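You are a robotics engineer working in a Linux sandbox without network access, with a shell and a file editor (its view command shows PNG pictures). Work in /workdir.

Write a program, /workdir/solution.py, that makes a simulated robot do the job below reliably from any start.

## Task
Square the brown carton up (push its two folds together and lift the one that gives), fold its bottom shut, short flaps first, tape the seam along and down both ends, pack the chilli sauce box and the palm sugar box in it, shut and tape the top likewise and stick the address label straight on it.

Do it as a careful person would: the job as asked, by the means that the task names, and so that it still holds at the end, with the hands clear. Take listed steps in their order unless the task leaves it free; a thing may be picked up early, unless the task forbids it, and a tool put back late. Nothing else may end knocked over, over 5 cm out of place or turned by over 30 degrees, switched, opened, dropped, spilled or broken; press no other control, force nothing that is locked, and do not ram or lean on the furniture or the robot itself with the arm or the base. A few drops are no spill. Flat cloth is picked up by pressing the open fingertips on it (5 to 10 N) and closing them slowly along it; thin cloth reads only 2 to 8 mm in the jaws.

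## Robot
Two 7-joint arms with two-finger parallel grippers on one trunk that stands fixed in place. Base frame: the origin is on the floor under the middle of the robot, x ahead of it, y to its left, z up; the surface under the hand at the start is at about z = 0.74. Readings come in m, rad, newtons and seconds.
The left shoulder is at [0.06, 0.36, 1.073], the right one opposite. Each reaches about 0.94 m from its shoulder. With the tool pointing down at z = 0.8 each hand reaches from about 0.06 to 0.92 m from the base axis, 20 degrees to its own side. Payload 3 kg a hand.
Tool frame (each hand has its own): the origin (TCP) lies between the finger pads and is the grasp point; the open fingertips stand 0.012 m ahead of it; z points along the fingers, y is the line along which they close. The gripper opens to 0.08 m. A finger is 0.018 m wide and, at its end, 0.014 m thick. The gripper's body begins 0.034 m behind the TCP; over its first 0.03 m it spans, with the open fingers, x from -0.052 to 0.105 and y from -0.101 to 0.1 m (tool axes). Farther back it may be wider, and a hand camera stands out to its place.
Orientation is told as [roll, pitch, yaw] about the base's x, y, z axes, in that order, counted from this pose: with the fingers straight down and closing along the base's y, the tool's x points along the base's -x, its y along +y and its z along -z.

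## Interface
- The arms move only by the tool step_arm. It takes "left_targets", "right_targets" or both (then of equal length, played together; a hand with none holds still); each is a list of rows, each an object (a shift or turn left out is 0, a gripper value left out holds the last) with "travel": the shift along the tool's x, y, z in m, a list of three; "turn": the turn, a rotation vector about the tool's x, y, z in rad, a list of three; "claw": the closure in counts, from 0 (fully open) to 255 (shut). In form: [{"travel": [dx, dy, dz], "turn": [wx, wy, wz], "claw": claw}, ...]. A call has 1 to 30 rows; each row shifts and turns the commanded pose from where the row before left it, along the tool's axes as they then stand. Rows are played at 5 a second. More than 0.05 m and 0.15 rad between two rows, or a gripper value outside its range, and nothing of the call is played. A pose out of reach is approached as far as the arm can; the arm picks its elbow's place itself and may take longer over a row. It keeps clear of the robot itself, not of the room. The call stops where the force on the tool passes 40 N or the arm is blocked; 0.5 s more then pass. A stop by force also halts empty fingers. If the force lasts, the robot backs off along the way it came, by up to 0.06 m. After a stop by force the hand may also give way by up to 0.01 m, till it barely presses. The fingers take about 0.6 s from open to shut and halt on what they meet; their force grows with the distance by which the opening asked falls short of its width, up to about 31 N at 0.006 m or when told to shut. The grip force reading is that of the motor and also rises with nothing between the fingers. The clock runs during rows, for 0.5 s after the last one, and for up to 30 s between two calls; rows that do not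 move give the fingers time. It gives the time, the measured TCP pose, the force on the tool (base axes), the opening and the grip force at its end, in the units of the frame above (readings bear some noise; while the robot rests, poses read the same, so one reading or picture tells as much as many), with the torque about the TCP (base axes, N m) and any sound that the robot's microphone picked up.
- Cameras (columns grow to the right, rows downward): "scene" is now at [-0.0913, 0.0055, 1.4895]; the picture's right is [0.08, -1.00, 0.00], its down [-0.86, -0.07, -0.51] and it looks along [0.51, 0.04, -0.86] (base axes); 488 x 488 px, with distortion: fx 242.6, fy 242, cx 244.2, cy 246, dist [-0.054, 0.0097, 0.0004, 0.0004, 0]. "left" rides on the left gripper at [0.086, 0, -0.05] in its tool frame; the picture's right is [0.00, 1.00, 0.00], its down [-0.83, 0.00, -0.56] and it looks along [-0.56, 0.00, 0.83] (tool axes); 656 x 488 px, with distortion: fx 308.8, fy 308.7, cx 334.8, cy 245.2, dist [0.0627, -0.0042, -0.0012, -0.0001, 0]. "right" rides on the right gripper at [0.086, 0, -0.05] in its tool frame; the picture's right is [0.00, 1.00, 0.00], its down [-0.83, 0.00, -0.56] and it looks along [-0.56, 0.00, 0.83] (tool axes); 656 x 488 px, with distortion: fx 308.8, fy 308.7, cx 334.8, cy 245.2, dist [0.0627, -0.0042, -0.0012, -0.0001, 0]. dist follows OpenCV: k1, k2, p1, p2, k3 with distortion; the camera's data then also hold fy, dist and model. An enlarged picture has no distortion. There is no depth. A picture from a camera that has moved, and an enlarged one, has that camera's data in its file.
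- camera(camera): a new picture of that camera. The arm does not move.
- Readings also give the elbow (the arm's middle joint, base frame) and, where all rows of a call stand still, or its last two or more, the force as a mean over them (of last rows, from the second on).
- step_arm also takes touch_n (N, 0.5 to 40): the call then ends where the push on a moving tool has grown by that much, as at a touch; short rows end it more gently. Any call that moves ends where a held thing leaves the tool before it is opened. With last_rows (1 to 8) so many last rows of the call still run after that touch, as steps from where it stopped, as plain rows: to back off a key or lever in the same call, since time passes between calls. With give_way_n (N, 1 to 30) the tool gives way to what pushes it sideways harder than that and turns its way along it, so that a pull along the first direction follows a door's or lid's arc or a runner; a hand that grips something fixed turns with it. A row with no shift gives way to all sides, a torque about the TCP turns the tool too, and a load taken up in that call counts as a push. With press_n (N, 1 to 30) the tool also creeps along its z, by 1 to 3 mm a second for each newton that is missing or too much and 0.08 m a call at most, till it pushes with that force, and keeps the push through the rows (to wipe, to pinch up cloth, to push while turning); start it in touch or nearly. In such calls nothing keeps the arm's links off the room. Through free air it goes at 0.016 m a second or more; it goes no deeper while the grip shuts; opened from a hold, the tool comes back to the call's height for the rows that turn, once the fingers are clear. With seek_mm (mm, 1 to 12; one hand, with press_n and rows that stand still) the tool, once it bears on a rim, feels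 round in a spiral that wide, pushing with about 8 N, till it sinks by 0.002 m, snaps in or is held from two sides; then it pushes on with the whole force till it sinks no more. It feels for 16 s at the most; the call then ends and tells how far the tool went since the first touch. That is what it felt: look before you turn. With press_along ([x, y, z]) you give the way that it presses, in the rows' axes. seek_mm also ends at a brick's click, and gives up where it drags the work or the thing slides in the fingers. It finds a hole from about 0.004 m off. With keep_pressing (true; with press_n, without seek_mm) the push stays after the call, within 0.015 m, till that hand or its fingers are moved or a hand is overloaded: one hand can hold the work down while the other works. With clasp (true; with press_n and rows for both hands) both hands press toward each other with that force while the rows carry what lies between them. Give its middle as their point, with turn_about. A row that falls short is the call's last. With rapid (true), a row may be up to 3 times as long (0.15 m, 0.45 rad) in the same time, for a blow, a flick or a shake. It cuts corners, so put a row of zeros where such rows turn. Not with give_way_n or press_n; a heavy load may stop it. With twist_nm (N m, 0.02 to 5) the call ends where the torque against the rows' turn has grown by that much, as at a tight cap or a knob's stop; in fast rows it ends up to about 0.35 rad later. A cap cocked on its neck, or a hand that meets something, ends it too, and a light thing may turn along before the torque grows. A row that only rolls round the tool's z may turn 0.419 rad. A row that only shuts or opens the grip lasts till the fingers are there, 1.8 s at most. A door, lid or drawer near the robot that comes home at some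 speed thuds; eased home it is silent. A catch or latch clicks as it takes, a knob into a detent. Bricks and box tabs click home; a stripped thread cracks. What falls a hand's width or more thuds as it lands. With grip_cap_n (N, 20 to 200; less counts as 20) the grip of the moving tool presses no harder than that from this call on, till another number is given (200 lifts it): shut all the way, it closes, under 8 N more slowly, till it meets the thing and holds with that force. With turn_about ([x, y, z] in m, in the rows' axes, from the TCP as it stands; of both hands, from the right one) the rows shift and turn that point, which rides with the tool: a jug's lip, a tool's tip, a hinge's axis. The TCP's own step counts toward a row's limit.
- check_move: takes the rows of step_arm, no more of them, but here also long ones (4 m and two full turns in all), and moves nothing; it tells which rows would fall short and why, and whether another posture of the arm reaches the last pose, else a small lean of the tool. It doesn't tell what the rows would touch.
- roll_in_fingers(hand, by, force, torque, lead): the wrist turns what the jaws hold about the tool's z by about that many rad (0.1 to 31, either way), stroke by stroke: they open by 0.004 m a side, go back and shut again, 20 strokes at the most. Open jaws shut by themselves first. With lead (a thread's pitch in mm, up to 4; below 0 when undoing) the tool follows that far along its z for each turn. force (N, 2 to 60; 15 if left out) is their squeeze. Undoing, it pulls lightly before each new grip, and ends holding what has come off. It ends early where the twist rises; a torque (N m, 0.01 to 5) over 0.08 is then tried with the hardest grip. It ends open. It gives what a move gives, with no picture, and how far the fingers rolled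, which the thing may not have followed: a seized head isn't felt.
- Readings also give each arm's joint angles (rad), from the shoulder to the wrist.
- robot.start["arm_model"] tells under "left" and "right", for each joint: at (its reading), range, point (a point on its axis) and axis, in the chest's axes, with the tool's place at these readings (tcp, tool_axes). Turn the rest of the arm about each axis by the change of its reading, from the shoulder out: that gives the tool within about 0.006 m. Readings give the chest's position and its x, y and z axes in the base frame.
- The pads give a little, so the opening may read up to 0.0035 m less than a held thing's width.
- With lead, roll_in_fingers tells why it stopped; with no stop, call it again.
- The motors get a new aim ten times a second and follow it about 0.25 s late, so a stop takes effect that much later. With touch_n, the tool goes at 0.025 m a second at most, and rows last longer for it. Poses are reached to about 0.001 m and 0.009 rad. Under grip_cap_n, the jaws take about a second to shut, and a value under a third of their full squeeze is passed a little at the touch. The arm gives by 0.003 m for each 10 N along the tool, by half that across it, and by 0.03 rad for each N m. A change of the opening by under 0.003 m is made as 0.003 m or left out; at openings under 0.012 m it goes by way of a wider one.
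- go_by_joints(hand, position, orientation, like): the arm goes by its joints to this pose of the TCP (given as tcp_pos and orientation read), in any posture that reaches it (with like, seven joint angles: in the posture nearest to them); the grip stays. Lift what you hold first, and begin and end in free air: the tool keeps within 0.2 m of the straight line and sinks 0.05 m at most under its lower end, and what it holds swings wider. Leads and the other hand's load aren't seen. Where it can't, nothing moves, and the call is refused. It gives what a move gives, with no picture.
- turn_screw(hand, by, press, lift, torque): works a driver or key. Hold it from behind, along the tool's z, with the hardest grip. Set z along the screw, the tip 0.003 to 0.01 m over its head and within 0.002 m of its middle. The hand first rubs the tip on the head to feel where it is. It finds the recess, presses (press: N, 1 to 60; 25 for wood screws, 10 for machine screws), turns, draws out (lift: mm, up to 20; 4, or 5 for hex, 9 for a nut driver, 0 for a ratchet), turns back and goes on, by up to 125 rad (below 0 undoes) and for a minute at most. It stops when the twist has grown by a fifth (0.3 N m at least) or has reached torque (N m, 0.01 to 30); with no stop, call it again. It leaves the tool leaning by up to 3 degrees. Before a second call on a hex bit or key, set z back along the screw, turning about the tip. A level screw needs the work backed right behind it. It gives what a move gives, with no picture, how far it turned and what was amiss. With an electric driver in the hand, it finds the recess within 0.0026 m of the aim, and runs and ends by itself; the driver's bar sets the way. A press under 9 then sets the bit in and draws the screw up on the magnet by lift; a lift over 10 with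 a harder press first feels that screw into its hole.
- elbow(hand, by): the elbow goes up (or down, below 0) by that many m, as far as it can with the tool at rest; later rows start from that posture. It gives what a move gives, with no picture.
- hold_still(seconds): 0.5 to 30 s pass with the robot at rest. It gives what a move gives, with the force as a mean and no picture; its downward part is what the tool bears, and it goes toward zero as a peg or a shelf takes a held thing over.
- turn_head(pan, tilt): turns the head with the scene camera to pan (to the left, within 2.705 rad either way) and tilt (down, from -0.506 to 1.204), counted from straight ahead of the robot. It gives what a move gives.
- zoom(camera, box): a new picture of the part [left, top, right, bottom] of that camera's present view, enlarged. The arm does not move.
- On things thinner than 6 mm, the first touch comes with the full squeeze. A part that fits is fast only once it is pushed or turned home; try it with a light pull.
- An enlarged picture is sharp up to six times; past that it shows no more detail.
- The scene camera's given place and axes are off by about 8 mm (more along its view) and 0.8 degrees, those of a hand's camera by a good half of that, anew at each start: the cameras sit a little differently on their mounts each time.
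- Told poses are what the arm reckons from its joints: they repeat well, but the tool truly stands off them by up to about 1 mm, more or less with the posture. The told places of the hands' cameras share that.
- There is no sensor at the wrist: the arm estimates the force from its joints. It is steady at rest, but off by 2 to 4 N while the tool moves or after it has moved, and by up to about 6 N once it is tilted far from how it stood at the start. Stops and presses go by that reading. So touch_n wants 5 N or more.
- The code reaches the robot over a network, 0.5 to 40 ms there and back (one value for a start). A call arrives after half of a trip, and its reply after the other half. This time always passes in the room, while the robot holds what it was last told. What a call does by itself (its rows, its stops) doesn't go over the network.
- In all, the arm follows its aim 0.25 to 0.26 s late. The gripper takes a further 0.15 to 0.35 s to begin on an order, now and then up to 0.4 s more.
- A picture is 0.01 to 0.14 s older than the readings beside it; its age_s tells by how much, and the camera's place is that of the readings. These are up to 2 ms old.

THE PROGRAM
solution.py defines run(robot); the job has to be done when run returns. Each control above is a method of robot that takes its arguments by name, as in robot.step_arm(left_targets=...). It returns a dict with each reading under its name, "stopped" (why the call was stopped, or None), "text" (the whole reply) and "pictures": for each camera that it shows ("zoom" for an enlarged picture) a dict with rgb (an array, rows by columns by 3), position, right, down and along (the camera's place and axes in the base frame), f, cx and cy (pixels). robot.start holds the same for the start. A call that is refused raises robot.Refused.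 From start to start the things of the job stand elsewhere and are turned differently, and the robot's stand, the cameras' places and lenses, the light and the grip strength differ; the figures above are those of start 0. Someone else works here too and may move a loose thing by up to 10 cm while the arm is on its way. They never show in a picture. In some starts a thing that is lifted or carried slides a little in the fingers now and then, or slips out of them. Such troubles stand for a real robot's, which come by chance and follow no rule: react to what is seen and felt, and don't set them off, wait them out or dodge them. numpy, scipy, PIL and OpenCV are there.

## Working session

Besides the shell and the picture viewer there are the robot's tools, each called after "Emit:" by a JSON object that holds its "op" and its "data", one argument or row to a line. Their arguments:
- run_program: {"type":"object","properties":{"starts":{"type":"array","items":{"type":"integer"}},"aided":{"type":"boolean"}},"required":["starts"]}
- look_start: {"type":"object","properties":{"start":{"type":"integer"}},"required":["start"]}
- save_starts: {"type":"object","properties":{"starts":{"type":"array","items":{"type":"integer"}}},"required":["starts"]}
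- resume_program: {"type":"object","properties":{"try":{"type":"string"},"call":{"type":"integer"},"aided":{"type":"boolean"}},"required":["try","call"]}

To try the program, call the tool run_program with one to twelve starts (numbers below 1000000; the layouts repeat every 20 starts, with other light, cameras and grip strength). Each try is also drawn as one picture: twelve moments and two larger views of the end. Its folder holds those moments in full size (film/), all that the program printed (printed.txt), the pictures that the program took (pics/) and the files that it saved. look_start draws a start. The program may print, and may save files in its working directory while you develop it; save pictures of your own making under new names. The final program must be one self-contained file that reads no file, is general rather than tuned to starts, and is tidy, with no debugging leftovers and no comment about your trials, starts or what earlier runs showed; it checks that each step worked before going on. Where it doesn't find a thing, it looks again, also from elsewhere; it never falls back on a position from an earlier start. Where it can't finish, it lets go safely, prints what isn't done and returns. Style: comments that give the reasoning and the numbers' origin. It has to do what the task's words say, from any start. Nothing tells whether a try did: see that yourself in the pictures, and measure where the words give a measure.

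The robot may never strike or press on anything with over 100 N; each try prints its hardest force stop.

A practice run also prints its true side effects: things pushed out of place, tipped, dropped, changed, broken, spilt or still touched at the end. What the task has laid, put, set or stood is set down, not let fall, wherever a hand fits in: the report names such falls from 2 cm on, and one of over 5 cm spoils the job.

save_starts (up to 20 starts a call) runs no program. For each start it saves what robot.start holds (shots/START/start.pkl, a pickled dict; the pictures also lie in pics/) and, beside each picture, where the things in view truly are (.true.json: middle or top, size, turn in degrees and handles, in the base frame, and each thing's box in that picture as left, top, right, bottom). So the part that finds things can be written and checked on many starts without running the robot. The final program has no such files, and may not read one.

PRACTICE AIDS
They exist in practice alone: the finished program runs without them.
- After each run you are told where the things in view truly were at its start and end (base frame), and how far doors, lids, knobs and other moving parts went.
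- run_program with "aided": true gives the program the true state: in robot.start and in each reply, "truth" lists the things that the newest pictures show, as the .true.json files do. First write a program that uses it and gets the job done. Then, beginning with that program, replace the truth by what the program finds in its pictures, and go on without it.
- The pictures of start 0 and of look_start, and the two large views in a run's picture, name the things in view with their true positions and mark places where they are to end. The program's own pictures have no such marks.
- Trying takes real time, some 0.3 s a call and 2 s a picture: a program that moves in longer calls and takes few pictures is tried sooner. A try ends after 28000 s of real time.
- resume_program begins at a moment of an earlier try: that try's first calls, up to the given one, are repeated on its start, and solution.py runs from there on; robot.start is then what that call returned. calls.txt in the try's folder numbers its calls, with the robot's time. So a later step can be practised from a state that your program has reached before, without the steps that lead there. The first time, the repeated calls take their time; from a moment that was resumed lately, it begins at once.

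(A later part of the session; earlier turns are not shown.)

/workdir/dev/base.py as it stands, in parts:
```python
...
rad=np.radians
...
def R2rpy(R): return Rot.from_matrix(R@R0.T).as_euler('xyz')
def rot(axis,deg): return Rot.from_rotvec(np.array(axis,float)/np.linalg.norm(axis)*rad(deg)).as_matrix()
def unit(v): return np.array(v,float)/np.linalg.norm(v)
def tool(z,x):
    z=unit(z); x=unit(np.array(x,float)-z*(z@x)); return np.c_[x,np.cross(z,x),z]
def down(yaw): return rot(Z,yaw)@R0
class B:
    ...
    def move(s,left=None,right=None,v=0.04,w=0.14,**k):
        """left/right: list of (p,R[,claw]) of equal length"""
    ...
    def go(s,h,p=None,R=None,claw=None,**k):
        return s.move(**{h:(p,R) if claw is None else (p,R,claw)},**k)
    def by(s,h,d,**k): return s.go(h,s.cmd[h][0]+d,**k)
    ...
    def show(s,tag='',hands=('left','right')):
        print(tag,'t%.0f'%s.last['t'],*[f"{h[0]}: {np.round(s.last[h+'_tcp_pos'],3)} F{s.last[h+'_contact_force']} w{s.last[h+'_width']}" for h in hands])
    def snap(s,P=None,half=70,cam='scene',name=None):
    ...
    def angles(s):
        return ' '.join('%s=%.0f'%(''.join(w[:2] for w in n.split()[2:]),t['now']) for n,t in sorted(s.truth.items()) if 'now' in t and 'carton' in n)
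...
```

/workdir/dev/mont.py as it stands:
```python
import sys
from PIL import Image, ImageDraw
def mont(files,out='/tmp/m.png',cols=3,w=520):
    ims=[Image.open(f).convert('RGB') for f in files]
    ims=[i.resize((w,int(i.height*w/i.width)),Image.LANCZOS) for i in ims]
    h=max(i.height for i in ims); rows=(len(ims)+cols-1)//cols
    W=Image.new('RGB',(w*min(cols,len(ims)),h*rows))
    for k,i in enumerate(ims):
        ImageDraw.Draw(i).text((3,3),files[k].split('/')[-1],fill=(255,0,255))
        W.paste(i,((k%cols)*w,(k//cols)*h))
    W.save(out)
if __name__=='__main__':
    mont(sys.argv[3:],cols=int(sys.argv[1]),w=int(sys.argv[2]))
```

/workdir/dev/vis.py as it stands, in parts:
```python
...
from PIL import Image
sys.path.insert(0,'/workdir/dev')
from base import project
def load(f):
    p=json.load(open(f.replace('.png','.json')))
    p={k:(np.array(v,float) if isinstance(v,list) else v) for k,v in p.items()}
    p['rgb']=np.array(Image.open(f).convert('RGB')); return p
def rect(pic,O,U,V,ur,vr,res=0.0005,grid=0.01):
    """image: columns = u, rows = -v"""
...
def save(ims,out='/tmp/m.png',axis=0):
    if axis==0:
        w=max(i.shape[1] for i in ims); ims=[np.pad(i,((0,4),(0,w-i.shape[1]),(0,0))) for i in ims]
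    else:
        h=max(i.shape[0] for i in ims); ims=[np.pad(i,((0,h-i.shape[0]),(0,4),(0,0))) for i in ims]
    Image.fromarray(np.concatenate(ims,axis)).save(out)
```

View /tmp/m.png

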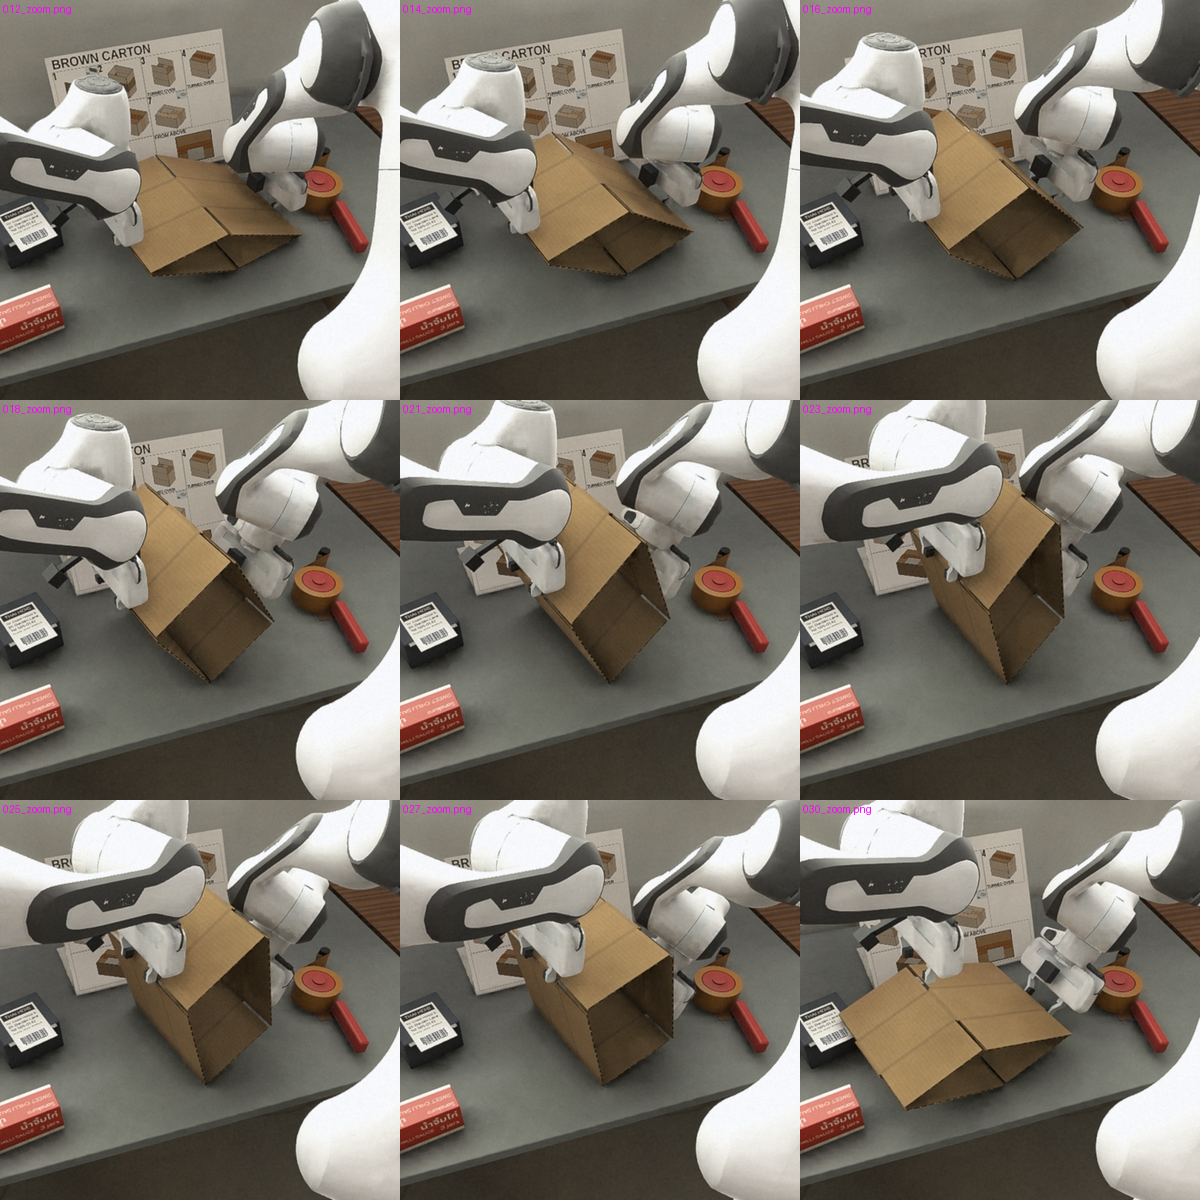

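```bash
cd /workdir; rm -f /tmp/m.png; sed -n 17,22p runs/012_start17/calls.txt; cat > dev/sq17.py <<'E'
C=np.array([0.567,-0.235,0.74]); yaw=14   # start 17
Q=rot(Z,yaw); x,y=Q[:,0],Q[:,1]
H0=C-0.12*y+0.0015*y
def poses(psi,phi,over,gl,gr,shift,dz=0):
    H=H0+shift*y+(0.002+dz)*Z
    L=H+0.237*(np.cos(rad(phi))*y+np.sin(rad(phi))*Z); R=H+0.167*(-np.cos(rad(psi))*y+np.sin(rad(psi))*Z)
    d=unit(L-R); out=[]
    for P,s,g in((L,1,gl),(R,-1,gr)):
        zt=-(np.cos(rad(g))*Z+np.sin(rad(g))*s*y); Rt=tool(zt,s*y)
        out.append((P+Rt@[0.011,0,0]-0.0065*zt-s*d*over/2,Rt))
    return out
E
cat > /tmp/m.py <<'E'
def run(robot):
    b=B(robot)
    for i in range(6):
        b.last=robot.hold_still(seconds=(2,3,5,10,20,20)[i]); b.show()
    for a in [(35,70,.002,-3,30,0.09),(30,60,.002,0,25,0.08),(25,55,.002,0,20,0.07),(20,50,.002,0,15,0.06),(20,40,.002,0,15,0.04),(15,35,.002,0,10,0.02)]:
        l,r=poses(*a)
        if not b.move(l,r,v=0.01): break
        b.show(a[:2])
        b.snap(C-0.08*Y+0.1*Z,90); print(b.angles())
E
cat dev/base.py dev/sq17.py /tmp/m.py > solution.py
```

```text
17 18.9 s step_arm
18 19.0 s zoom
19 20.3 s step_arm
20 20.3 s zoom
21 21.9 s step_arm
22 21.9 s zoom
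```

Emit:
{"op": "resume_program", "data": {
  "try": "012_start17",
  "call": 20,
  "aided": true
}}

```text
start 17: the program ran to its end; ended at 91 s after 19 calls; force stops 0; side effects: kit carton is still touched; kit carton back is still touched; picture: runs/013_start17/film.png
truly, at the start (base frame, m): brown carton middle [0.567, -0.235, 0.742], turned -76.0 degrees; chilli sauce box middle [0.446, 0.065, 0.775], turned 100.0 degrees; brown carton inside top [0.524, -0.245, 0.828], turned -76.0 degrees; palm sugar box middle [0.64, 0.181, 0.765], turned 26.0 degrees; address label middle [0.64, 0.007, 0.815], turned -73.0 degrees; label feeder middle [0.665, 0.015, 0.777], turned -73.0 degrees; brown carton back bottom flap middle [0.516, -0.422, 0.752], turned to 0.0 degrees (shut 90.0, open 0.0); brown carton back wall middle [0.607, -0.4, 0.752], turned to 178.0 degrees (shut 90.0, open 0.0); brown carton front bottom flap middle [0.476, -0.257, 0.742], turned to 0.0 degrees (shut 90.0, open 0.0); brown carton back top flap middle [0.698, -0.378, 0.752], turned to 0.0 degrees (shut 90.0, open 0.0); brown carton left bottom flap middle [0.472, -0.222, 0.749], turned to 0.0 degrees (shut 90.0, open 0.0); brown carton left wall middle [0.559, -0.201, 0.749], turned to 2.0 degrees (shut 90.0, open 0.0); brown carton front top flap middle [0.658, -0.213, 0.742], turned to 0.0 degrees (shut 90.0, open 0.0); brown carton left top flap middle [0.646, -0.18, 0.749], turned to 0.0 degrees (shut 90.0, open 0.0); jar lid middle [0.615, 0.47, 0.755], turned -90.0 degrees; red tape gun middle [0.574, -0.645, 0.769], turned -8.0 degrees
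truly, at the end (base frame, m): brown carton middle [0.567, -0.23, 0.816], turned -76.0 degrees; chilli sauce box middle [0.446, 0.065, 0.775], turned 100.0 degrees; palm sugar box middle [0.64, 0.181, 0.765], turned 26.0 degrees; address label middle [0.64, 0.007, 0.815], turned -73.0 degrees; brown carton left wall middle [0.564, -0.22, 0.914], turned to 51.8 degrees (shut 90.0, open 0.0); brown carton right wall middle [0.609, -0.403, 0.761], turned to 51.8 degrees (shut 90.0, open 0.0); brown carton back wall middle [0.607, -0.393, 0.858], turned to 128.2 degrees (shut 90.0, open 0.0); brown carton left bottom flap middle [0.477, -0.242, 0.914], turned to 0.0 degrees (shut 90.0, open 0.0); brown carton left top flap middle [0.652, -0.199, 0.914], turned to 0.0 degrees (shut 90.0, open 0.0); brown carton right bottom flap middle [0.522, -0.424, 0.761], turned to 0.1 degrees (shut 90.0, open 0.0); brown carton right top flap middle [0.697, -0.382, 0.761], turned to 0.0 degrees (shut 90.0, open 0.0); brown carton front bottom flap middle [0.476, -0.253, 0.816], turned to 0.0 degrees (shut 90.0, open 0.0); brown carton front top flap middle [0.658, -0.208, 0.817], turned to -0.0 degrees (shut 90.0, open 0.0); brown carton back top flap middle [0.698, -0.371, 0.858], turned to 0.0 degrees (shut 90.0, open 0.0); brown carton back bottom flap middle [0.516, -0.416, 0.858], turned to 0.0 degrees (shut 90.0, open 0.0); red tape gun middle [0.574, -0.645, 0.769], turned -8.0 degrees
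truly, parts that move: brown carton back bottom flap turns from 90 (shut) to 0 (open) degrees: 0 at the start, 0 to 0 on the way, 0 at the end; brown carton back wall turns from 90 (shut) to 0 (open) degrees: 178 at the start, 56.1 to 178 on the way, 128.2 at the end; brown carton front bottom flap turns from 90 (shut) to 0 (open) degrees: 0 at the start, 0 to 0.1 on the way, 0 at the end; brown carton back top flap turns from 90 (shut) to 0 (open) degrees: 0 at the start, 0 to 0 on the way, 0 at the end; brown carton left bottom flap turns from 90 (shut) to 0 (open) degrees: 0 at the start, 0 to 0 on the way, 0 at the end; brown carton left wall turns from 90 (shut) to 0 (open) degrees: 2 at the start, 2 to 123.9 on the way, 51.8 at the end; brown carton front top flap turns from 90 (shut) to 0 (open) degrees: 0 at the start, 0 to 0 on the way, -0 at the end; brown carton left top flap turns from 90 (shut) to 0 (open) degrees: 0 at the start, 0 to 0 on the way, 0 at the end
 t23 l: [ 0.561 -0.205  0.988] F[-2.3, 5.7, 9.9] w0.061 r: [ 0.606 -0.392  0.851] F[6.0, -7.4, 1.8] w0.061
 t26 l: [ 0.561 -0.205  0.988] F[-2.4, 5.6, 10.0] w0.061 r: [ 0.606 -0.392  0.851] F[6.2, -7.4, 1.9] w0.061
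 t32 l: [ 0.561 -0.205  0.988] F[-2.3, 5.7, 10.0] w0.061 r: [ 0.606 -0.392  0.851] F[6.3, -7.3, 1.9] w0.061
 t42 l: [ 0.561 -0.205  0.988] F[-2.1, 5.7, 10.0] w0.061 r: [ 0.606 -0.392  0.851] F[6.5, -7.3, 1.8] w0.061
 t63 l: [ 0.561 -0.205  0.988] F[-1.7, 5.8, 9.7] w0.061 r: [ 0.606 -0.392  0.851] F[6.6, -7.0, 1.9] w0.061
 t84 l: [ 0.561 -0.205  0.988] F[-2.2, 5.6, 9.8] w0.061 r: [ 0.606 -0.392  0.851] F[6.7, -6.9, 1.8] w0.061
(35, 70) t85 l: [ 0.551 -0.173  0.966] F[1.4, 2.1, 3.3] w0.061 r: [ 0.61  -0.404  0.838] F[2.7, -2.3, 4.0] w0.061
babofl=0 batofl=0 bawa=71 frbofl=0 frtofl=-0 lebofl=0 letofl=0 lewa=109 ribofl=0 ritofl=0 riwa=109
OFF left [-0.0019  0.0009 -0.0053] 0.021 []
(30, 60) t86 l: [ 0.543 -0.147  0.948] F[0.4, 0.1, 1.1] w0.061 r: [ 0.614 -0.421  0.827] F[3.6, 1.0, 0.7] w0.061
babofl=0 batofl=0 bawa=86 frbofl=0 frtofl=-0 lebofl=0 letofl=0 lewa=94 ribofl=0 riwa=94
(25, 55) t88 l: [ 0.544 -0.139  0.943] F[-0.8, -0.3, 0.1] w0.061 r: [ 0.618 -0.437  0.815] F[1.9, 1.5, 0.3] w0.061
babofl=0 batofl=0 bawa=97 frbofl=0 frtofl=-0 lebofl=0 letofl=0 lewa=83 ribofl=0 riwa=83
(20, 50) t88 l: [ 0.541 -0.134  0.93 ] F[-0.3, -0.1, 2.6] w0.061 r: [ 0.622 -0.452  0.803] F[2.8, 1.1, -0.1] w0.061
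babofl=0 batofl=0 bawa=108 frbofl=0 frtofl=-0 lebofl=0 letofl=0 lewa=72 ribofl=0 riwa=72
(20, 40) t90 l: [ 0.539 -0.123  0.901] F[-0.9, 3.2, 3.6] w0.061 r: [ 0.626 -0.472  0.804] F[3.6, 0.3, -0.1] w0.061
babofl=0 batofl=0 bawa=118 frbofl=0 frtofl=-0 lebofl=0 letofl=0 lewa=62 ribofl=0 ritofl=0 riwa=62
(15, 35) t91 l: [ 0.542 -0.129  0.885] F[-1.0, 4.7, 4.0] w0.061 r: [ 0.632 -0.495  0.791] F[2.7, -1.7, 1.5] w0.061
babofl=0 batofl=0 bawa=128 frbofl=0 frtofl=-0 lebofl=0 letofl=0 lewa=52 ribofl=0 ritofl=0 riwa=52
```

```bash
cd /workdir; rm -f /tmp/m.png; cat > /tmp/m.py <<'E'
def run(robot):
    b=B(robot)
    for a in [(35,90,.000,-15,42,0.11),(25,100,.0,-20,50,0.12)]:
        l,r=poses(*a)
        if not b.move(l,r,v=0.01): break
        b.show(a[:2])
        b.snap(C-0.08*Y+0.1*Z,90); print(b.angles())
    b.go('right',r[0]-0.06*y+0.03*Z,v=0.005)
    b.snap(C-0.08*Y+0.1*Z,90); print(b.angles())
    b.by('right',0.15*Z-0.05*y)
    for phi in (95,90,85,80,75):
        l,r=poses(0,phi,0,-20,0,0.12)
        b.move(l,v=0.005); b.show(phi,['left'])
        b.snap(C-0.08*Y+0.1*Z,90); print(b.angles())
E
cat dev/base.py dev/sq17.py /tmp/m.py > solution.py
```

```text
(no output)
```

Emit:
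{"op": "resume_program", "data": {
  "try": "012_start17",
  "call": 20,
  "aided": true
}}

```text
start 17: the program ran to its end; ended at 33 s after 18 calls; force stops 0; side effects: kit carton is still touched; picture: runs/014_start17/film.png
truly, at the start (base frame, m): brown carton middle [0.567, -0.235, 0.742], turned -76.0 degrees; chilli sauce box middle [0.446, 0.065, 0.775], turned 100.0 degrees; brown carton inside top [0.524, -0.245, 0.828], turned -76.0 degrees; palm sugar box middle [0.64, 0.181, 0.765], turned 26.0 degrees; address label middle [0.64, 0.007, 0.815], turned -73.0 degrees; label feeder middle [0.665, 0.015, 0.777], turned -73.0 degrees; brown carton back bottom flap middle [0.516, -0.422, 0.752], turned to 0.0 degrees (shut 90.0, open 0.0); brown carton back wall middle [0.607, -0.4, 0.752], turned to 178.0 degrees (shut 90.0, open 0.0); brown carton front bottom flap middle [0.476, -0.257, 0.742], turned to 0.0 degrees (shut 90.0, open 0.0); brown carton back top flap middle [0.698, -0.378, 0.752], turned to 0.0 degrees (shut 90.0, open 0.0); brown carton left bottom flap middle [0.472, -0.222, 0.749], turned to 0.0 degrees (shut 90.0, open 0.0); brown carton left wall middle [0.559, -0.201, 0.749], turned to 2.0 degrees (shut 90.0, open 0.0); brown carton front top flap middle [0.658, -0.213, 0.742], turned to 0.0 degrees (shut 90.0, open 0.0); brown carton left top flap middle [0.646, -0.18, 0.749], turned to 0.0 degrees (shut 90.0, open 0.0); jar lid middle [0.615, 0.47, 0.755], turned -90.0 degrees; red tape gun middle [0.574, -0.645, 0.769], turned -8.0 degrees
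truly, at the end (base frame, m): brown carton middle [0.564, -0.222, 0.855], turned -74.0 degrees; chilli sauce box middle [0.446, 0.065, 0.775], turned 100.0 degrees; address label middle [0.64, 0.007, 0.815], turned -73.0 degrees; brown carton left wall middle [0.57, -0.263, 0.968], turned to 67.6 degrees (shut 90.0, open 0.0); brown carton left bottom flap middle [0.482, -0.283, 0.966], turned to 0.0 degrees (shut 90.0, open 0.0); brown carton left top flap middle [0.657, -0.243, 0.971], turned to 0.0 degrees (shut 90.0, open 0.0); brown carton front bottom flap middle [0.472, -0.243, 0.852], turned to 0.0 degrees (shut 90.0, open 0.0); brown carton front top flap middle [0.655, -0.202, 0.857], turned to -0.0 degrees (shut 90.0, open 0.0); brown carton back wall middle [0.602, -0.392, 0.857], turned to 112.4 degrees (shut 90.0, open 0.0); brown carton back top flap middle [0.693, -0.371, 0.859], turned to 0.0 degrees (shut 90.0, open 0.0); brown carton back bottom flap middle [0.51, -0.412, 0.854], turned to 0.0 degrees (shut 90.0, open 0.0); red tape gun middle [0.574, -0.645, 0.769], turned -8.0 degrees; brown carton right wall middle [0.595, -0.351, 0.743], turned to 67.6 degrees (shut 90.0, open 0.0); brown carton right top flap middle [0.683, -0.331, 0.745], turned to -0.0 degrees (shut 90.0, open 0.0); label feeder middle [0.665, 0.015, 0.777], turned -73.0 degrees; brown carton right bottom flap middle [0.508, -0.371, 0.742], turned to 1.7 degrees (shut 90.0, open 0.0)
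truly, parts that move: brown carton back bottom flap turns from 90 (shut) to 0 (open) degrees: 0 at the start, 0 to 0 on the way, 0 at the end; brown carton back wall turns from 90 (shut) to 0 (open) degrees: 178 at the start, 55.4 to 178 on the way, 112.4 at the end; brown carton front bottom flap turns from 90 (shut) to 0 (open) degrees: 0 at the start, 0 to 0 on the way, 0 at the end; brown carton back top flap turns from 90 (shut) to 0 (open) degrees: 0 at the start, 0 to 0 on the way, 0 at the end; brown carton left bottom flap turns from 90 (shut) to 0 (open) degrees: 0 at the start, 0 to 0 on the way, 0 at the end; brown carton left wall turns from 90 (shut) to 0 (open) degrees: 2 at the start, 2 to 124.6 on the way, 67.6 at the end; brown carton front top flap turns from 90 (shut) to 0 (open) degrees: 0 at the start, 0 to 0 on the way, -0 at the end; brown carton left top flap turns from 90 (shut) to 0 (open) degrees: 0 at the start, 0 to 0 on the way, 0 at the end
OFF left [-0.0029  0.0189  0.0029] 0.117 []
(35, 90) t21 l: [ 0.564 -0.216  0.991] F[-0.4, 5.7, 14.4] w0.061 r: [ 0.606 -0.39   0.843] F[4.8, -6.6, 2.0] w0.061
babofl=0 bawa=55 frbofl=0 frtofl=-0 lebofl=0 letofl=0 lewa=125 ribofl=0 ritofl=0 riwa=125
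OFF left [-0.0122  0.0515  0.0052] 0.187 []
OFF right [-0.0002  0.0007  0.0306] 0.169 []
(25, 100) t23 l: [ 0.562 -0.214  0.99 ] F[-0.4, 5.5, 13.8] w0.061 r: [ 0.606 -0.391  0.839] F[5.0, -7.1, 2.3] w0.061
babofl=0 bawa=58 frbofl=0 frtofl=-0 lebofl=0 letofl=0 lewa=122 ribofl=0 ritofl=0 riwa=122
babofl=0 bawa=102 frbofl=0 frtofl=-0 lebofl=0 letofl=0 lewa=78 ribofl=1 ritofl=-0 riwa=78
OFF left [-0.0104  0.0339  0.0029] 0.171 []
95 t29 l: [ 0.559 -0.212  0.991] F[-0.2, 3.2, 16.7] w0.0609
babofl=0 bawa=102 frbofl=0 frtofl=-0 lebofl=0 letofl=0 lewa=78 ribofl=1 ritofl=-0 riwa=78
OFF left [-0.0053  0.014   0.0021] 0.171 []
90 t29 l: [ 0.559 -0.212  0.991] F[-0.3, 3.2, 16.7] w0.0609
babofl=0 bawa=102 frbofl=0 frtofl=-0 lebofl=0 letofl=0 lewa=78 ribofl=1 ritofl=-0 riwa=78
OFF left [-0.0009 -0.0054  0.0027] 0.166 []
85 t30 l: [ 0.559 -0.211  0.991] F[-0.3, 3.7, 15.3] w0.0609
babofl=0 bawa=102 frbofl=0 frtofl=-0 lebofl=0 letofl=0 lewa=78 ribofl=1 ritofl=-0 riwa=78
80 t32 l: [ 0.553 -0.19   0.985] F[-2.0, 4.5, 17.9] w0.0609
babofl=0 bawa=108 frbofl=0 frtofl=-0 lebofl=0 letofl=0 lewa=72 ribofl=2 ritofl=-0 riwa=72
75 t33 l: [ 0.549 -0.172  0.978] F[-0.1, 4.0, 15.5] w0.0609
babofl=0 bawa=112 frbofl=0 frtofl=-0 lebofl=0 letofl=0 lewa=68 ribofl=2 ritofl=-0 riwa=68
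```

```bash
cd /workdir; python3 dev/mont.py 4 320 $(ls -d runs/* | tail -1)/pics/*zoom.png
```

```text
(no output)
```

View /tmp/m.png

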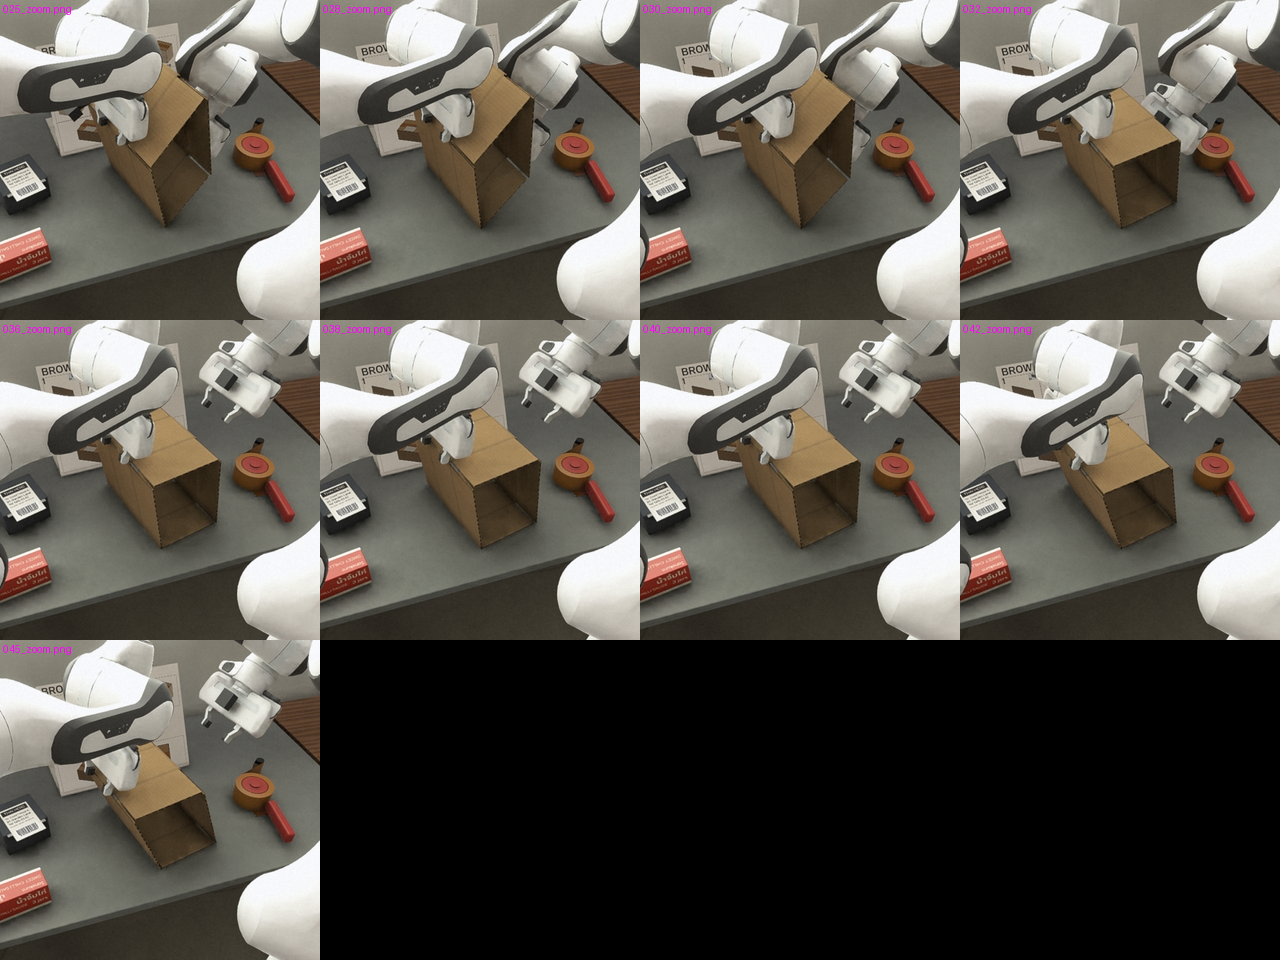

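```bash
cd /workdir; rm -f /tmp/m.png; cat > /tmp/a.py <<'E'
import sys,glob; sys.path.insert(0,'/workdir/dev')
from vis import *
ims=[]
for s in range(20):
    p=load(f'/workdir/shots/{s}/pics/000_scene.png')
    im=rect(p,[0,0,.74],[0,-1,0],[1,0,0],(-.55,.9),(.15,1.05),.0045,None)
    for gx in (.3,.5,.7,.9): cv2.line(im,(0,int((1.05-gx)/.0045)),(6,int((1.05-gx)/.0045)),(0,255,255),1)
    c=(int((.55+.12)/.0045),int((1.05-.55)/.0045)); cv2.drawMarker(im,c,(0,255,255),0,8)
    cv2.putText(im,str(s),(10,15),0,.5,(255,0,255))
    ims.append(im)
save([np.concatenate(ims[i*5:i*5+5],1) for i in range(4)])
E
python3 /tmp/a.py
```

```text
(no output)
```

View /tmp/m.png

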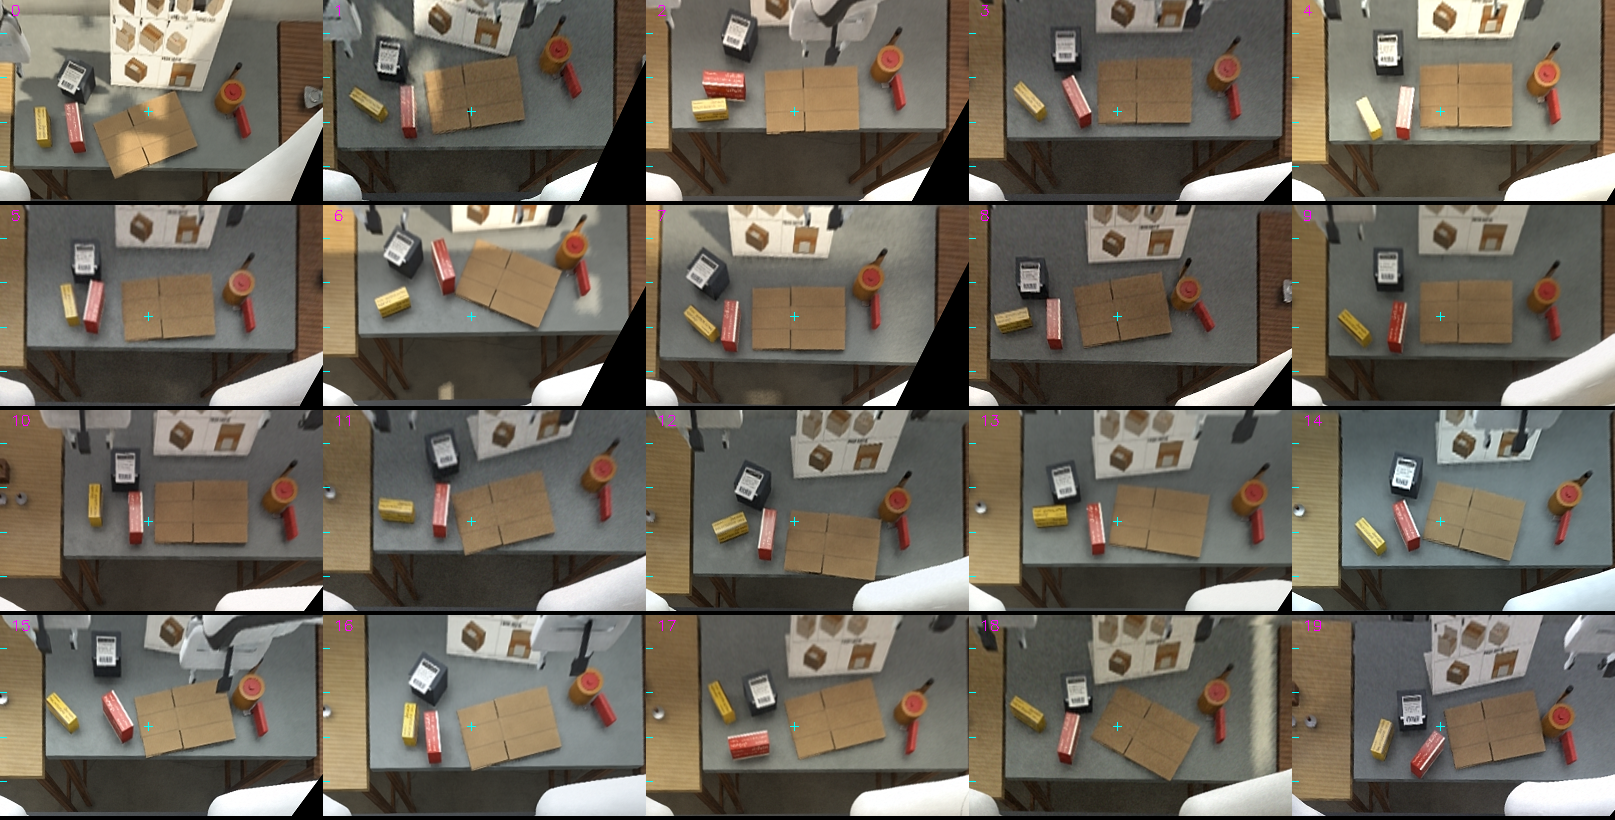

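```bash
cd /workdir; cat > dev/kin.py <<'E'
import numpy as np, pickle, sys
sys.path.insert(0,'/workdir/dev')
from base import *
class Arm:
    def __init__(s,m,chest=np.array([0,0,1.073])):
        s.q0=np.array(m['at']); s.lim=np.array(m['range']); s.pt=np.array(m['point'])+chest
        s.ax=np.array([unit(a) for a in m['axis']]); s.tcp=np.array(m['tcp'])+chest; s.R=np.array(m['tool_axes']).T
        u,_,v=np.linalg.svd(s.R); s.R=u@v
    def fk(s,q):
        R=np.eye(3);t=np.zeros(3);P=[];A=[]
        Rs=Rot.from_rotvec(s.ax*(q-s.q0)[:,None]).as_matrix()
        for i in range(7):
            P.append(R@s.pt[i]+t);A.append(R@s.ax[i])
            t=t+R@(s.pt[i]-Rs[i]@s.pt[i]);R=R@Rs[i]
        return R@s.tcp+t,R@s.R,np.array(P),np.array(A)
    def ik(s,p,R,q,it=30,null=0.1):
        q=q.copy(); mid=s.lim.mean(1); half=(s.lim[:,1]-s.lim[:,0])/2
        for k in range(it):
            p0,Ra,P,A=s.fk(q)
            e=np.r_[p-p0,0.3*Rot.from_matrix(R@Ra.T).as_rotvec()]
            J=np.r_[np.cross(A,p0-P).T,0.3*A.T]
            Ji=J.T@np.linalg.inv(J@J.T+1e-4*np.eye(6))
            u=(q-mid)/half
            g=-null*u**5/half*(k<it-6)*3
            dq=Ji@e+(np.eye(7)-Ji@J)@g
            q=np.clip(q+dq*min(1,0.3/max(1e-9,np.abs(dq).max())),s.lim[:,0],s.lim[:,1])
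            if k>8 and np.linalg.norm(e)<1e-4 and np.abs(dq).max()<2e-3: break
        p0,Ra,P,A=s.fk(q)
        return q,np.linalg.norm(p-p0)+0.3*Rot.from_matrix(R@Ra.T).magnitude()
    def margin(s,q): return np.minimum(q-s.lim[:,0],s.lim[:,1]-q)
    def path(s,way,q=None,verbose=False):
        q=s.q0.copy() if q is None else q; p0,Ra,_,_=s.fk(q); worst=0; mm=np.ones(7)*9; out=[]
        for p,R in [w[:2] for w in way]:
            rv=Rot.from_matrix(Ra.T@R).as_rotvec(); n=int(max(np.linalg.norm(p-p0)/0.06,np.linalg.norm(rv)/0.25))+1; w=0
            for j in range(1,n+1):
                q,e=s.ik(p0+(p-p0)*j/n,Ra@Rot.from_rotvec(rv*j/n).as_matrix(),q); w=max(w,e); mm=np.minimum(mm,s.margin(q))
            p0,Ra=p,R; out.append((w,q.copy())); worst=max(worst,w)
            if verbose: print('  p',np.round(p,3),'err %.3f'%w,'q',np.round(q,2),'elbow',np.round(s.fk(q)[2][3],2))
        return worst,mm,out
D=pickle.load(open('/workdir/shots/4/start.pkl','rb'))
ARM={h:Arm(D['arm_model'][h]) for h in('left','right')}
E
cat > /tmp/a.py <<'E'
import sys; sys.path.insert(0,'/workdir/dev')
from kin import *
np.set_printoptions(suppress=True,linewidth=150)
p,R,_,_=ARM['left'].fk(np.array([0.044, -0.494, -0.244, 2.475, -0.124, 1.15, -0.127])); print(p,R2rpy(R))
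# taping poses
for cx,cy in((0.45,-0.05),(0.52,-0.25),(0.63,-0.1),(0.58,-0.15),(0.58,-0.25)):
  for top in (0.93,0.845):
    way=[]
    def gun(rx,rz,beta):
        u=-np.cos(rad(beta))*Z+np.sin(rad(beta))*X; v=np.cos(rad(beta))*X+np.sin(rad(beta))*Z
        return (np.array([cx+rx,cy-0.005,top+rz])-0.185*u+0.0325*v, tool(Y,XS*u))
    for XS in (1,-1):
        way=[(np.array([0.55,-0.45,1.1]),down(0 if XS<0 else 180))]
        if XS>0: way=[(np.array([0.55,-0.45,1.1]),down(-90))]+way
        way+=[gun(.132,.1,0),gun(.132,-.05,0),gun(.132,.012,0),gun(0,.012,20),gun(-.132,.012,50),gun(-.132,-.075,60)]
        w,mm,o=ARM['right'].path(way)
        print(cx,cy,top,XS,'err',np.round([a[0] for a in o],3),'marg',np.round(mm,2), np.round(o[-1][1],2))
E
python3 /tmp/a.py
```

```text
[0.44929322 0.45007229 1.10058145] [-0.00142336 -0.00137943 -0.00601017]
0.45 -0.05 0.93 1 err [0.    0.016 0.637 0.608 0.585 0.544 0.369 0.006] marg [0.36 0.13 0.2  0.   0.17 0.41 0.  ] [-1.34  1.48  1.39  3.04  2.28  0.17  1.22]
0.45 -0.05 0.93 -1 err [0.    0.    0.    0.    0.    0.146 0.119] marg [1.1  0.47 1.3  0.   0.68 0.92 1.04] [ 1.76 -1.26 -1.56  3.04  2.11  0.36 -1.54]
0.45 -0.05 0.845 1 err [0.    0.016 0.59  0.562 0.54  0.497 0.288 0.   ] marg [0.18 0.03 0.01 0.03 0.47 0.4  0.  ] [-1.16  1.3   1.08  3.    1.83  0.43  1.43]
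0.45 -0.05 0.845 -1 err [0.    0.    0.    0.    0.    0.224 0.145] marg [1.43 0.89 1.98 0.   0.54 1.36 1.2 ] [ 1.4   0.19 -0.64  3.04  2.33  1.76 -1.08]
0.52 -0.25 0.93 1 err [0.    0.016 0.653 0.625 0.605 0.559 0.411 0.28 ] marg [0.   0.17 0.25 0.   1.17 0.47 0.  ] [-2.86  0.37  2.33  3.04  0.92  1.55  2.08]
0.52 -0.25 0.93 -1 err [0.    0.    0.    0.    0.    0.031 0.05 ] marg [2.08 0.99 2.63 0.   1.36 1.16 0.97] [-0.78 -0.29  0.23  3.04  1.05  1.79 -0.8 ]
0.52 -0.25 0.845 1 err [0.    0.016 0.607 0.582 0.564 0.515 0.315 0.   ] marg [0.   0.16 0.27 0.08 1.17 0.14 0.  ] [-2.08 -1.03  1.95  2.9   1.39  2.49  1.76]
0.52 -0.25 0.845 -1 err [0.    0.    0.    0.    0.    0.024 0.002] marg [2.42 1.08 2.72 0.   1.38 1.25 1.12] [-0.42  0.21 -0.07  2.97  1.08  1.57 -1.09]
0.63 -0.1 0.93 1 err [0.    0.016 0.705 0.698 0.681 0.607 0.415 0.177] marg [0.   0.17 0.   0.18 1.1  0.61 0.  ] [-1.53  0.45  1.67  2.85  1.57  1.1   2.08]
0.63 -0.1 0.93 -1 err [0. 0. 0. 0. 0. 0. 0.] marg [2.72 0.91 2.58 0.17 1.11 1.26 0.79] [-0.1  -0.06  0.28  2.86  1.75  1.53 -0.71]
0.63 -0.1 0.845 1 err [0.    0.016 0.664 0.66  0.646 0.576 0.366 0.1  ] marg [0.   0.17 0.   0.23 1.07 0.64 0.  ] [-0.91  0.56  0.99  2.75  1.54  1.12  2.08]
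0.63 -0.1 0.845 -1 err [0. 0. 0. 0. 0. 0. 0.] marg [2.69 0.77 2.53 0.22 1.12 1.34 0.94] [-0.17  0.31  0.32  2.75  1.7   1.46 -0.96]
0.58 -0.15 0.93 1 err [0.    0.016 0.678 0.651 0.632 0.584 0.409 0.199] marg [0.   0.18 0.08 0.   1.11 0.55 0.  ] [-2.2   0.35  2.14  3.03  1.45  1.3   2.08]
0.58 -0.15 0.93 -1 err [0. 0. 0. 0. 0. 0. 0.] marg [2.73 1.09 2.74 0.   1.28 1.25 0.89] [-0.11 -0.2   0.1   3.02  1.57  1.59 -0.73]
0.58 -0.15 0.845 1 err [0.    0.016 0.635 0.611 0.618 0.543 0.349 0.094] marg [0.   0.18 0.02 0.06 1.11 0.59 0.  ] [-2.01 -0.49  2.12  2.9   1.74  1.98  2.08]
0.58 -0.15 0.845 -1 err [0. 0. 0. 0. 0. 0. 0.] marg [2.69 0.94 2.7  0.06 1.29 1.33 1.04] [-0.18  0.24  0.16  2.89  1.55  1.53 -1.03]
0.58 -0.25 0.93 1 err [0.    0.016 0.694 0.691 0.682 0.584 0.411 0.226] marg [0.   0.19 0.19 0.07 1.1  0.53 0.  ] [-2.74  0.21  2.28  2.96  1.09  1.58  2.08]
0.58 -0.25 0.93 -1 err [0. 0. 0. 0. 0. 0. 0.] marg [2.49 1.06 2.72 0.08 1.35 1.15 0.88] [-0.37 -0.13 -0.06  2.95  1.15  1.7  -0.75]
0.58 -0.25 0.845 1 err [0.    0.016 0.665 0.666 0.663 0.548 0.337 0.032] marg [0.   0.19 0.14 0.19 1.08 0.36 0.  ] [-2.12 -0.97  1.94  2.79  1.49  2.45  1.95]
0.58 -0.25 0.845 -1 err [0. 0. 0. 0. 0. 0. 0.] marg [2.5  0.92 2.72 0.13 1.38 1.22 1.03] [-0.34  0.26 -0.06  2.84  1.18  1.6  -1.01]
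```

```bash
cd /workdir; rm -f /tmp/m.png; cat > dev/sq.py <<'E'
C=np.array([0.568,-0.043,0.74]); yaw0=8   # start 1
W=np.array([0.57,-0.10,0.74])
H0=C-0.1185*rot(Z,yaw0)[:,1]; H1=W+0.0835*Y
def poses(psi,phi,over,gl,gr,k,dz=0):
    y=rot(Z,yaw0*(1-k))[:,1]
    H=H0+k*(H1-H0)+(0.002+dz)*Z
    L=H+0.237*(np.cos(rad(phi))*y+np.sin(rad(phi))*Z); R=H+0.167*(-np.cos(rad(psi))*y+np.sin(rad(psi))*Z)
    d=unit(L-R); out=[]
    for P,s,g in((L,1,gl),(R,-1,gr)):
        zt=-(np.cos(rad(g))*Z+np.sin(rad(g))*s*y); Rt=tool(zt,s*y)
        out.append((P+Rt@[0.011,0,0]-0.0065*zt-s*d*over/2,Rt))
    return out
def peek(b,tag=''):
    b.snap(W+0.1*Z,85); print(tag,b.angles())
E
cat > /tmp/m.py <<'E'
def run(robot):
    b=B(robot)
    robot.turn_head(pan=-0.2,tilt=0.8)
    l,r=poses(2,0,-0.016,-10,-3,0)
    up=lambda q,h:(np.r_[q[0][:2],h],q[1],60)
    b.move(up(l,0.95),up(r,0.95))
    b.move(up(l,0.775),up(r,0.775))
    b.move(up(l,0.754),up(r,0.753),v=0.005)
    l,r=poses(2,0,0.014,-10,-3,0)
    b.move(up(l,0.754),up(r,0.753),v=0.003); b.show()
    for a in [(1,5,.014,-10,-3,0),(1,15,.012,-5,0,0),(1,30,.008,0,0,0.0),(10,40,.004,0,5,0.25),(20,50,.002,5,15,0.55),(30,60,.002,10,25,0.8),(40,70,.002,10,30,1),(47,78,.002,10,38,1),(30,85,.002,5,45,1),(15,92,.0,0,48,1)]:
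        l,r=poses(*a)
        if not b.move(l,r,v=0.01): break
        b.show(a[:2])
        if a[0]>35 or a[1]>80: peek(b)
    b.go('right',r[0]-0.06*Y+0.03*Z,v=0.005)
    peek(b)
    b.by('right',0.15*Z-0.05*Y)
    for phi in (100,95,90,85,80,75):
        l,r=poses(0,phi,0,0,0,1)
        b.move(l,v=0.005); peek(b,phi)
E
cat dev/base.py dev/sq.py /tmp/m.py > solution.py
```

```text
(no output)
```

Emit:
{"op": "run_program", "data": {
  "starts": [1],
  "aided": true
}}

```text
start 1: the program ran to its end; ended at 39 s after 35 calls; force stops 0; side effects: kit carton is still touched; picture: runs/015_start1/film.png
truly, at the start (base frame, m): brown carton middle [0.568, -0.043, 0.742], turned -82.0 degrees; chilli sauce box middle [0.486, 0.154, 0.775], turned 1.0 degrees; brown carton inside top [0.524, -0.049, 0.828], turned -82.0 degrees; palm sugar box middle [0.529, 0.325, 0.765], turned 56.0 degrees; address label middle [0.673, 0.227, 0.815], turned -98.0 degrees; brown carton back bottom flap middle [0.499, -0.224, 0.752], turned to 0.0 degrees (shut 90.0, open 0.0); brown carton back wall middle [0.592, -0.211, 0.752], turned to 178.0 degrees (shut 90.0, open 0.0); brown carton back top flap middle [0.685, -0.198, 0.752], turned to 0.0 degrees (shut 90.0, open 0.0); brown carton front bottom flap middle [0.476, -0.056, 0.742], turned to 0.0 degrees (shut 90.0, open 0.0); brown carton left bottom flap middle [0.474, -0.02, 0.749], turned to 0.0 degrees (shut 90.0, open 0.0); brown carton left wall middle [0.564, -0.008, 0.749], turned to 2.0 degrees (shut 90.0, open 0.0); brown carton front top flap middle [0.661, -0.029, 0.742], turned to 0.0 degrees (shut 90.0, open 0.0); brown carton left top flap middle [0.653, 0.005, 0.749], turned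 to 0.0 degrees (shut 90.0, open 0.0); label feeder middle [0.699, 0.223, 0.777], turned -98.0 degrees; leaflet middle [0.899, -0.094, 0.873], turned -103.0 degrees; red tape gun middle [0.695, -0.485, 0.769], turned 22.0 degrees
truly, at the end (base frame, m): brown carton middle [0.571, 0.005, 0.856], turned -90.0 degrees; chilli sauce box middle [0.486, 0.154, 0.775], turned 1.0 degrees; palm sugar box middle [0.529, 0.325, 0.765], turned 56.0 degrees; address label middle [0.673, 0.227, 0.815], turned -98.0 degrees; brown carton left wall middle [0.571, -0.04, 0.971], turned to 69.9 degrees (shut 90.0, open 0.0); brown carton left bottom flap middle [0.481, -0.041, 0.971], turned to 0.0 degrees (shut 90.0, open 0.0); brown carton left top flap middle [0.661, -0.04, 0.971], turned to 0.0 degrees (shut 90.0, open 0.0); brown carton front bottom flap middle [0.477, 0.005, 0.856], turned to 0.0 degrees (shut 90.0, open 0.0); brown carton front top flap middle [0.665, 0.005, 0.856], turned to -0.0 degrees (shut 90.0, open 0.0); brown carton back wall middle [0.572, -0.168, 0.857], turned to 110.1 degrees (shut 90.0, open 0.0); brown carton back bottom flap middle [0.478, -0.169, 0.857], turned to 0.0 degrees (shut 90.0, open 0.0); brown carton back top flap middle [0.666, -0.168, 0.857], turned to 0.0 degrees (shut 90.0, open 0.0); brown carton right wall middle [0.572, -0.123, 0.742], turned to 69.9 degrees (shut 90.0, open 0.0); label feeder middle [0.699, 0.223, 0.777], turned -98.0 degrees; brown carton right bottom flap middle [0.482, -0.123, 0.742], turned to 0.1 degrees (shut 90.0, open 0.0); brown carton right top flap middle [0.662, -0.123, 0.742], turned to 0.1 degrees (shut 90.0, open 0.0)
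truly, parts that move: brown carton back bottom flap turns from 90 (shut) to 0 (open) degrees: 0 at the start, 0 to 0 on the way, 0 at the end; brown carton back wall turns from 90 (shut) to 0 (open) degrees: 178 at the start, 53.3 to 178 on the way, 110.1 at the end; brown carton back top flap turns from 90 (shut) to 0 (open) degrees: 0 at the start, 0 to 0 on the way, 0 at the end; brown carton front bottom flap turns from 90 (shut) to 0 (open) degrees: 0 at the start, 0 to 0 on the way, 0 at the end; brown carton left bottom flap turns from 90 (shut) to 0 (open) degrees: 0 at the start, 0 to 0 on the way, 0 at the end; brown carton left wall turns from 90 (shut) to 0 (open) degrees: 2 at the start, 2 to 126.7 on the way, 69.9 at the end; brown carton front top flap turns from 90 (shut) to 0 (open) degrees: 0 at the start, 0 to 0 on the way, -0 at the end; brown carton left top flap turns from 90 (shut) to 0 (open) degrees: 0 at the start, 0 to 0 on the way, 0 at the end
 t9 l: [0.55  0.084 0.754] F[-4.3, 16.1, 5.7] w0.0608 r: [ 0.609 -0.338  0.753] F[2.4, -17.3, -0.5] w0.0611
(1, 5) t10 l: [0.551 0.084 0.768] F[-2.3, 17.0, -0.1] w0.0611 r: [ 0.609 -0.338  0.753] F[3.4, -18.3, 1.6] w0.0611
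(1, 15) t12 l: [0.552 0.077 0.809] F[-1.4, 14.9, 2.1] w0.0611 r: [ 0.609 -0.339  0.753] F[1.9, -16.2, 0.2] w0.0611
(1, 30) t13 l: [0.555 0.056 0.867] F[-2.2, 16.0, 6.8] w0.0611 r: [ 0.61  -0.341  0.753] F[1.7, -14.1, -1.3] w0.0611
(10, 40) t15 l: [0.562 0.069 0.903] F[-1.1, 10.0, 6.3] w0.0611 r: [ 0.6   -0.304  0.778] F[-0.3, -13.6, 1.0] w0.0611
(20, 50) t16 l: [0.567 0.083 0.931] F[-0.2, 5.7, 4.1] w0.0611 r: [ 0.588 -0.256  0.805] F[0.7, -12.1, 3.0] w0.0611
(30, 60) t18 l: [0.569 0.084 0.952] F[0.1, 2.5, 2.1] w0.0611 r: [ 0.578 -0.206  0.829] F[-0.3, -7.9, 1.9] w0.0611
(40, 70) t20 l: [0.57  0.076 0.97 ] F[0.2, 1.7, 1.6] w0.0611 r: [ 0.571 -0.161  0.853] F[0.3, -7.9, 3.6] w0.0611
 babofl=0 batofl=0 bawa=68 frbofl=0 frtofl=0 lebofl=0 letofl=0 lewa=112 ribofl=0 ritofl=0 riwa=112
(47, 78) t21 l: [0.57  0.044 0.982] F[1.0, 3.2, 8.2] w0.0611 r: [ 0.57  -0.144  0.865] F[0.0, -3.5, -2.3] w0.0611
 babofl=0 batofl=0 bawa=53 frbofl=0 frtofl=0 lebofl=0 letofl=0 lewa=127 ribofl=0 ritofl=0 riwa=127
(30, 85) t23 l: [0.57  0.015 0.99 ] F[-1.0, 3.6, 14.1] w0.0611 r: [ 0.57  -0.174  0.824] F[0.6, -2.7, -0.9] w0.0611
 babofl=0 batofl=0 bawa=64 frbofl=0 frtofl=0 lebofl=0 letofl=0 lewa=116 ribofl=0 ritofl=0 riwa=116
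(15, 92) t24 l: [ 0.57  -0.014  0.994] F[-0.7, 2.1, 17.1] w0.0611 r: [ 0.572 -0.195  0.784] F[0.6, -11.2, 3.5] w0.0611
 babofl=0 batofl=0 bawa=72 frbofl=0 frtofl=0 lebofl=0 letofl=0 lewa=108 ribofl=0 ritofl=0 riwa=108
 babofl=0 batofl=0 bawa=93 frbofl=0 frtofl=0 lebofl=0 letofl=0 lewa=87 ribofl=0 ritofl=0 riwa=87
100 babofl=0 batofl=0 bawa=85 frbofl=0 frtofl=0 lebofl=0 letofl=0 lewa=95 ribofl=0 ritofl=0 riwa=95
95 babofl=0 batofl=0 bawa=90 frbofl=0 frtofl=0 lebofl=0 letofl=0 lewa=90 ribofl=0 ritofl=0 riwa=90
90 babofl=0 batofl=0 bawa=95 frbofl=0 frtofl=0 lebofl=0 letofl=0 lewa=85 ribofl=0 ritofl=0 riwa=85
85 babofl=0 batofl=0 bawa=100 frbofl=0 frtofl=-0 lebofl=0 letofl=0 lewa=80 ribofl=0 ritofl=0 riwa=80
80 babofl=0 batofl=0 bawa=105 frbofl=0 frtofl=-0 lebofl=0 letofl=0 lewa=75 ribofl=0 ritofl=0 riwa=75
75 babofl=0 batofl=0 bawa=110 frbofl=0 frtofl=-0 lebofl=0 letofl=0 lewa=70 ribofl=0 riwa=70
```

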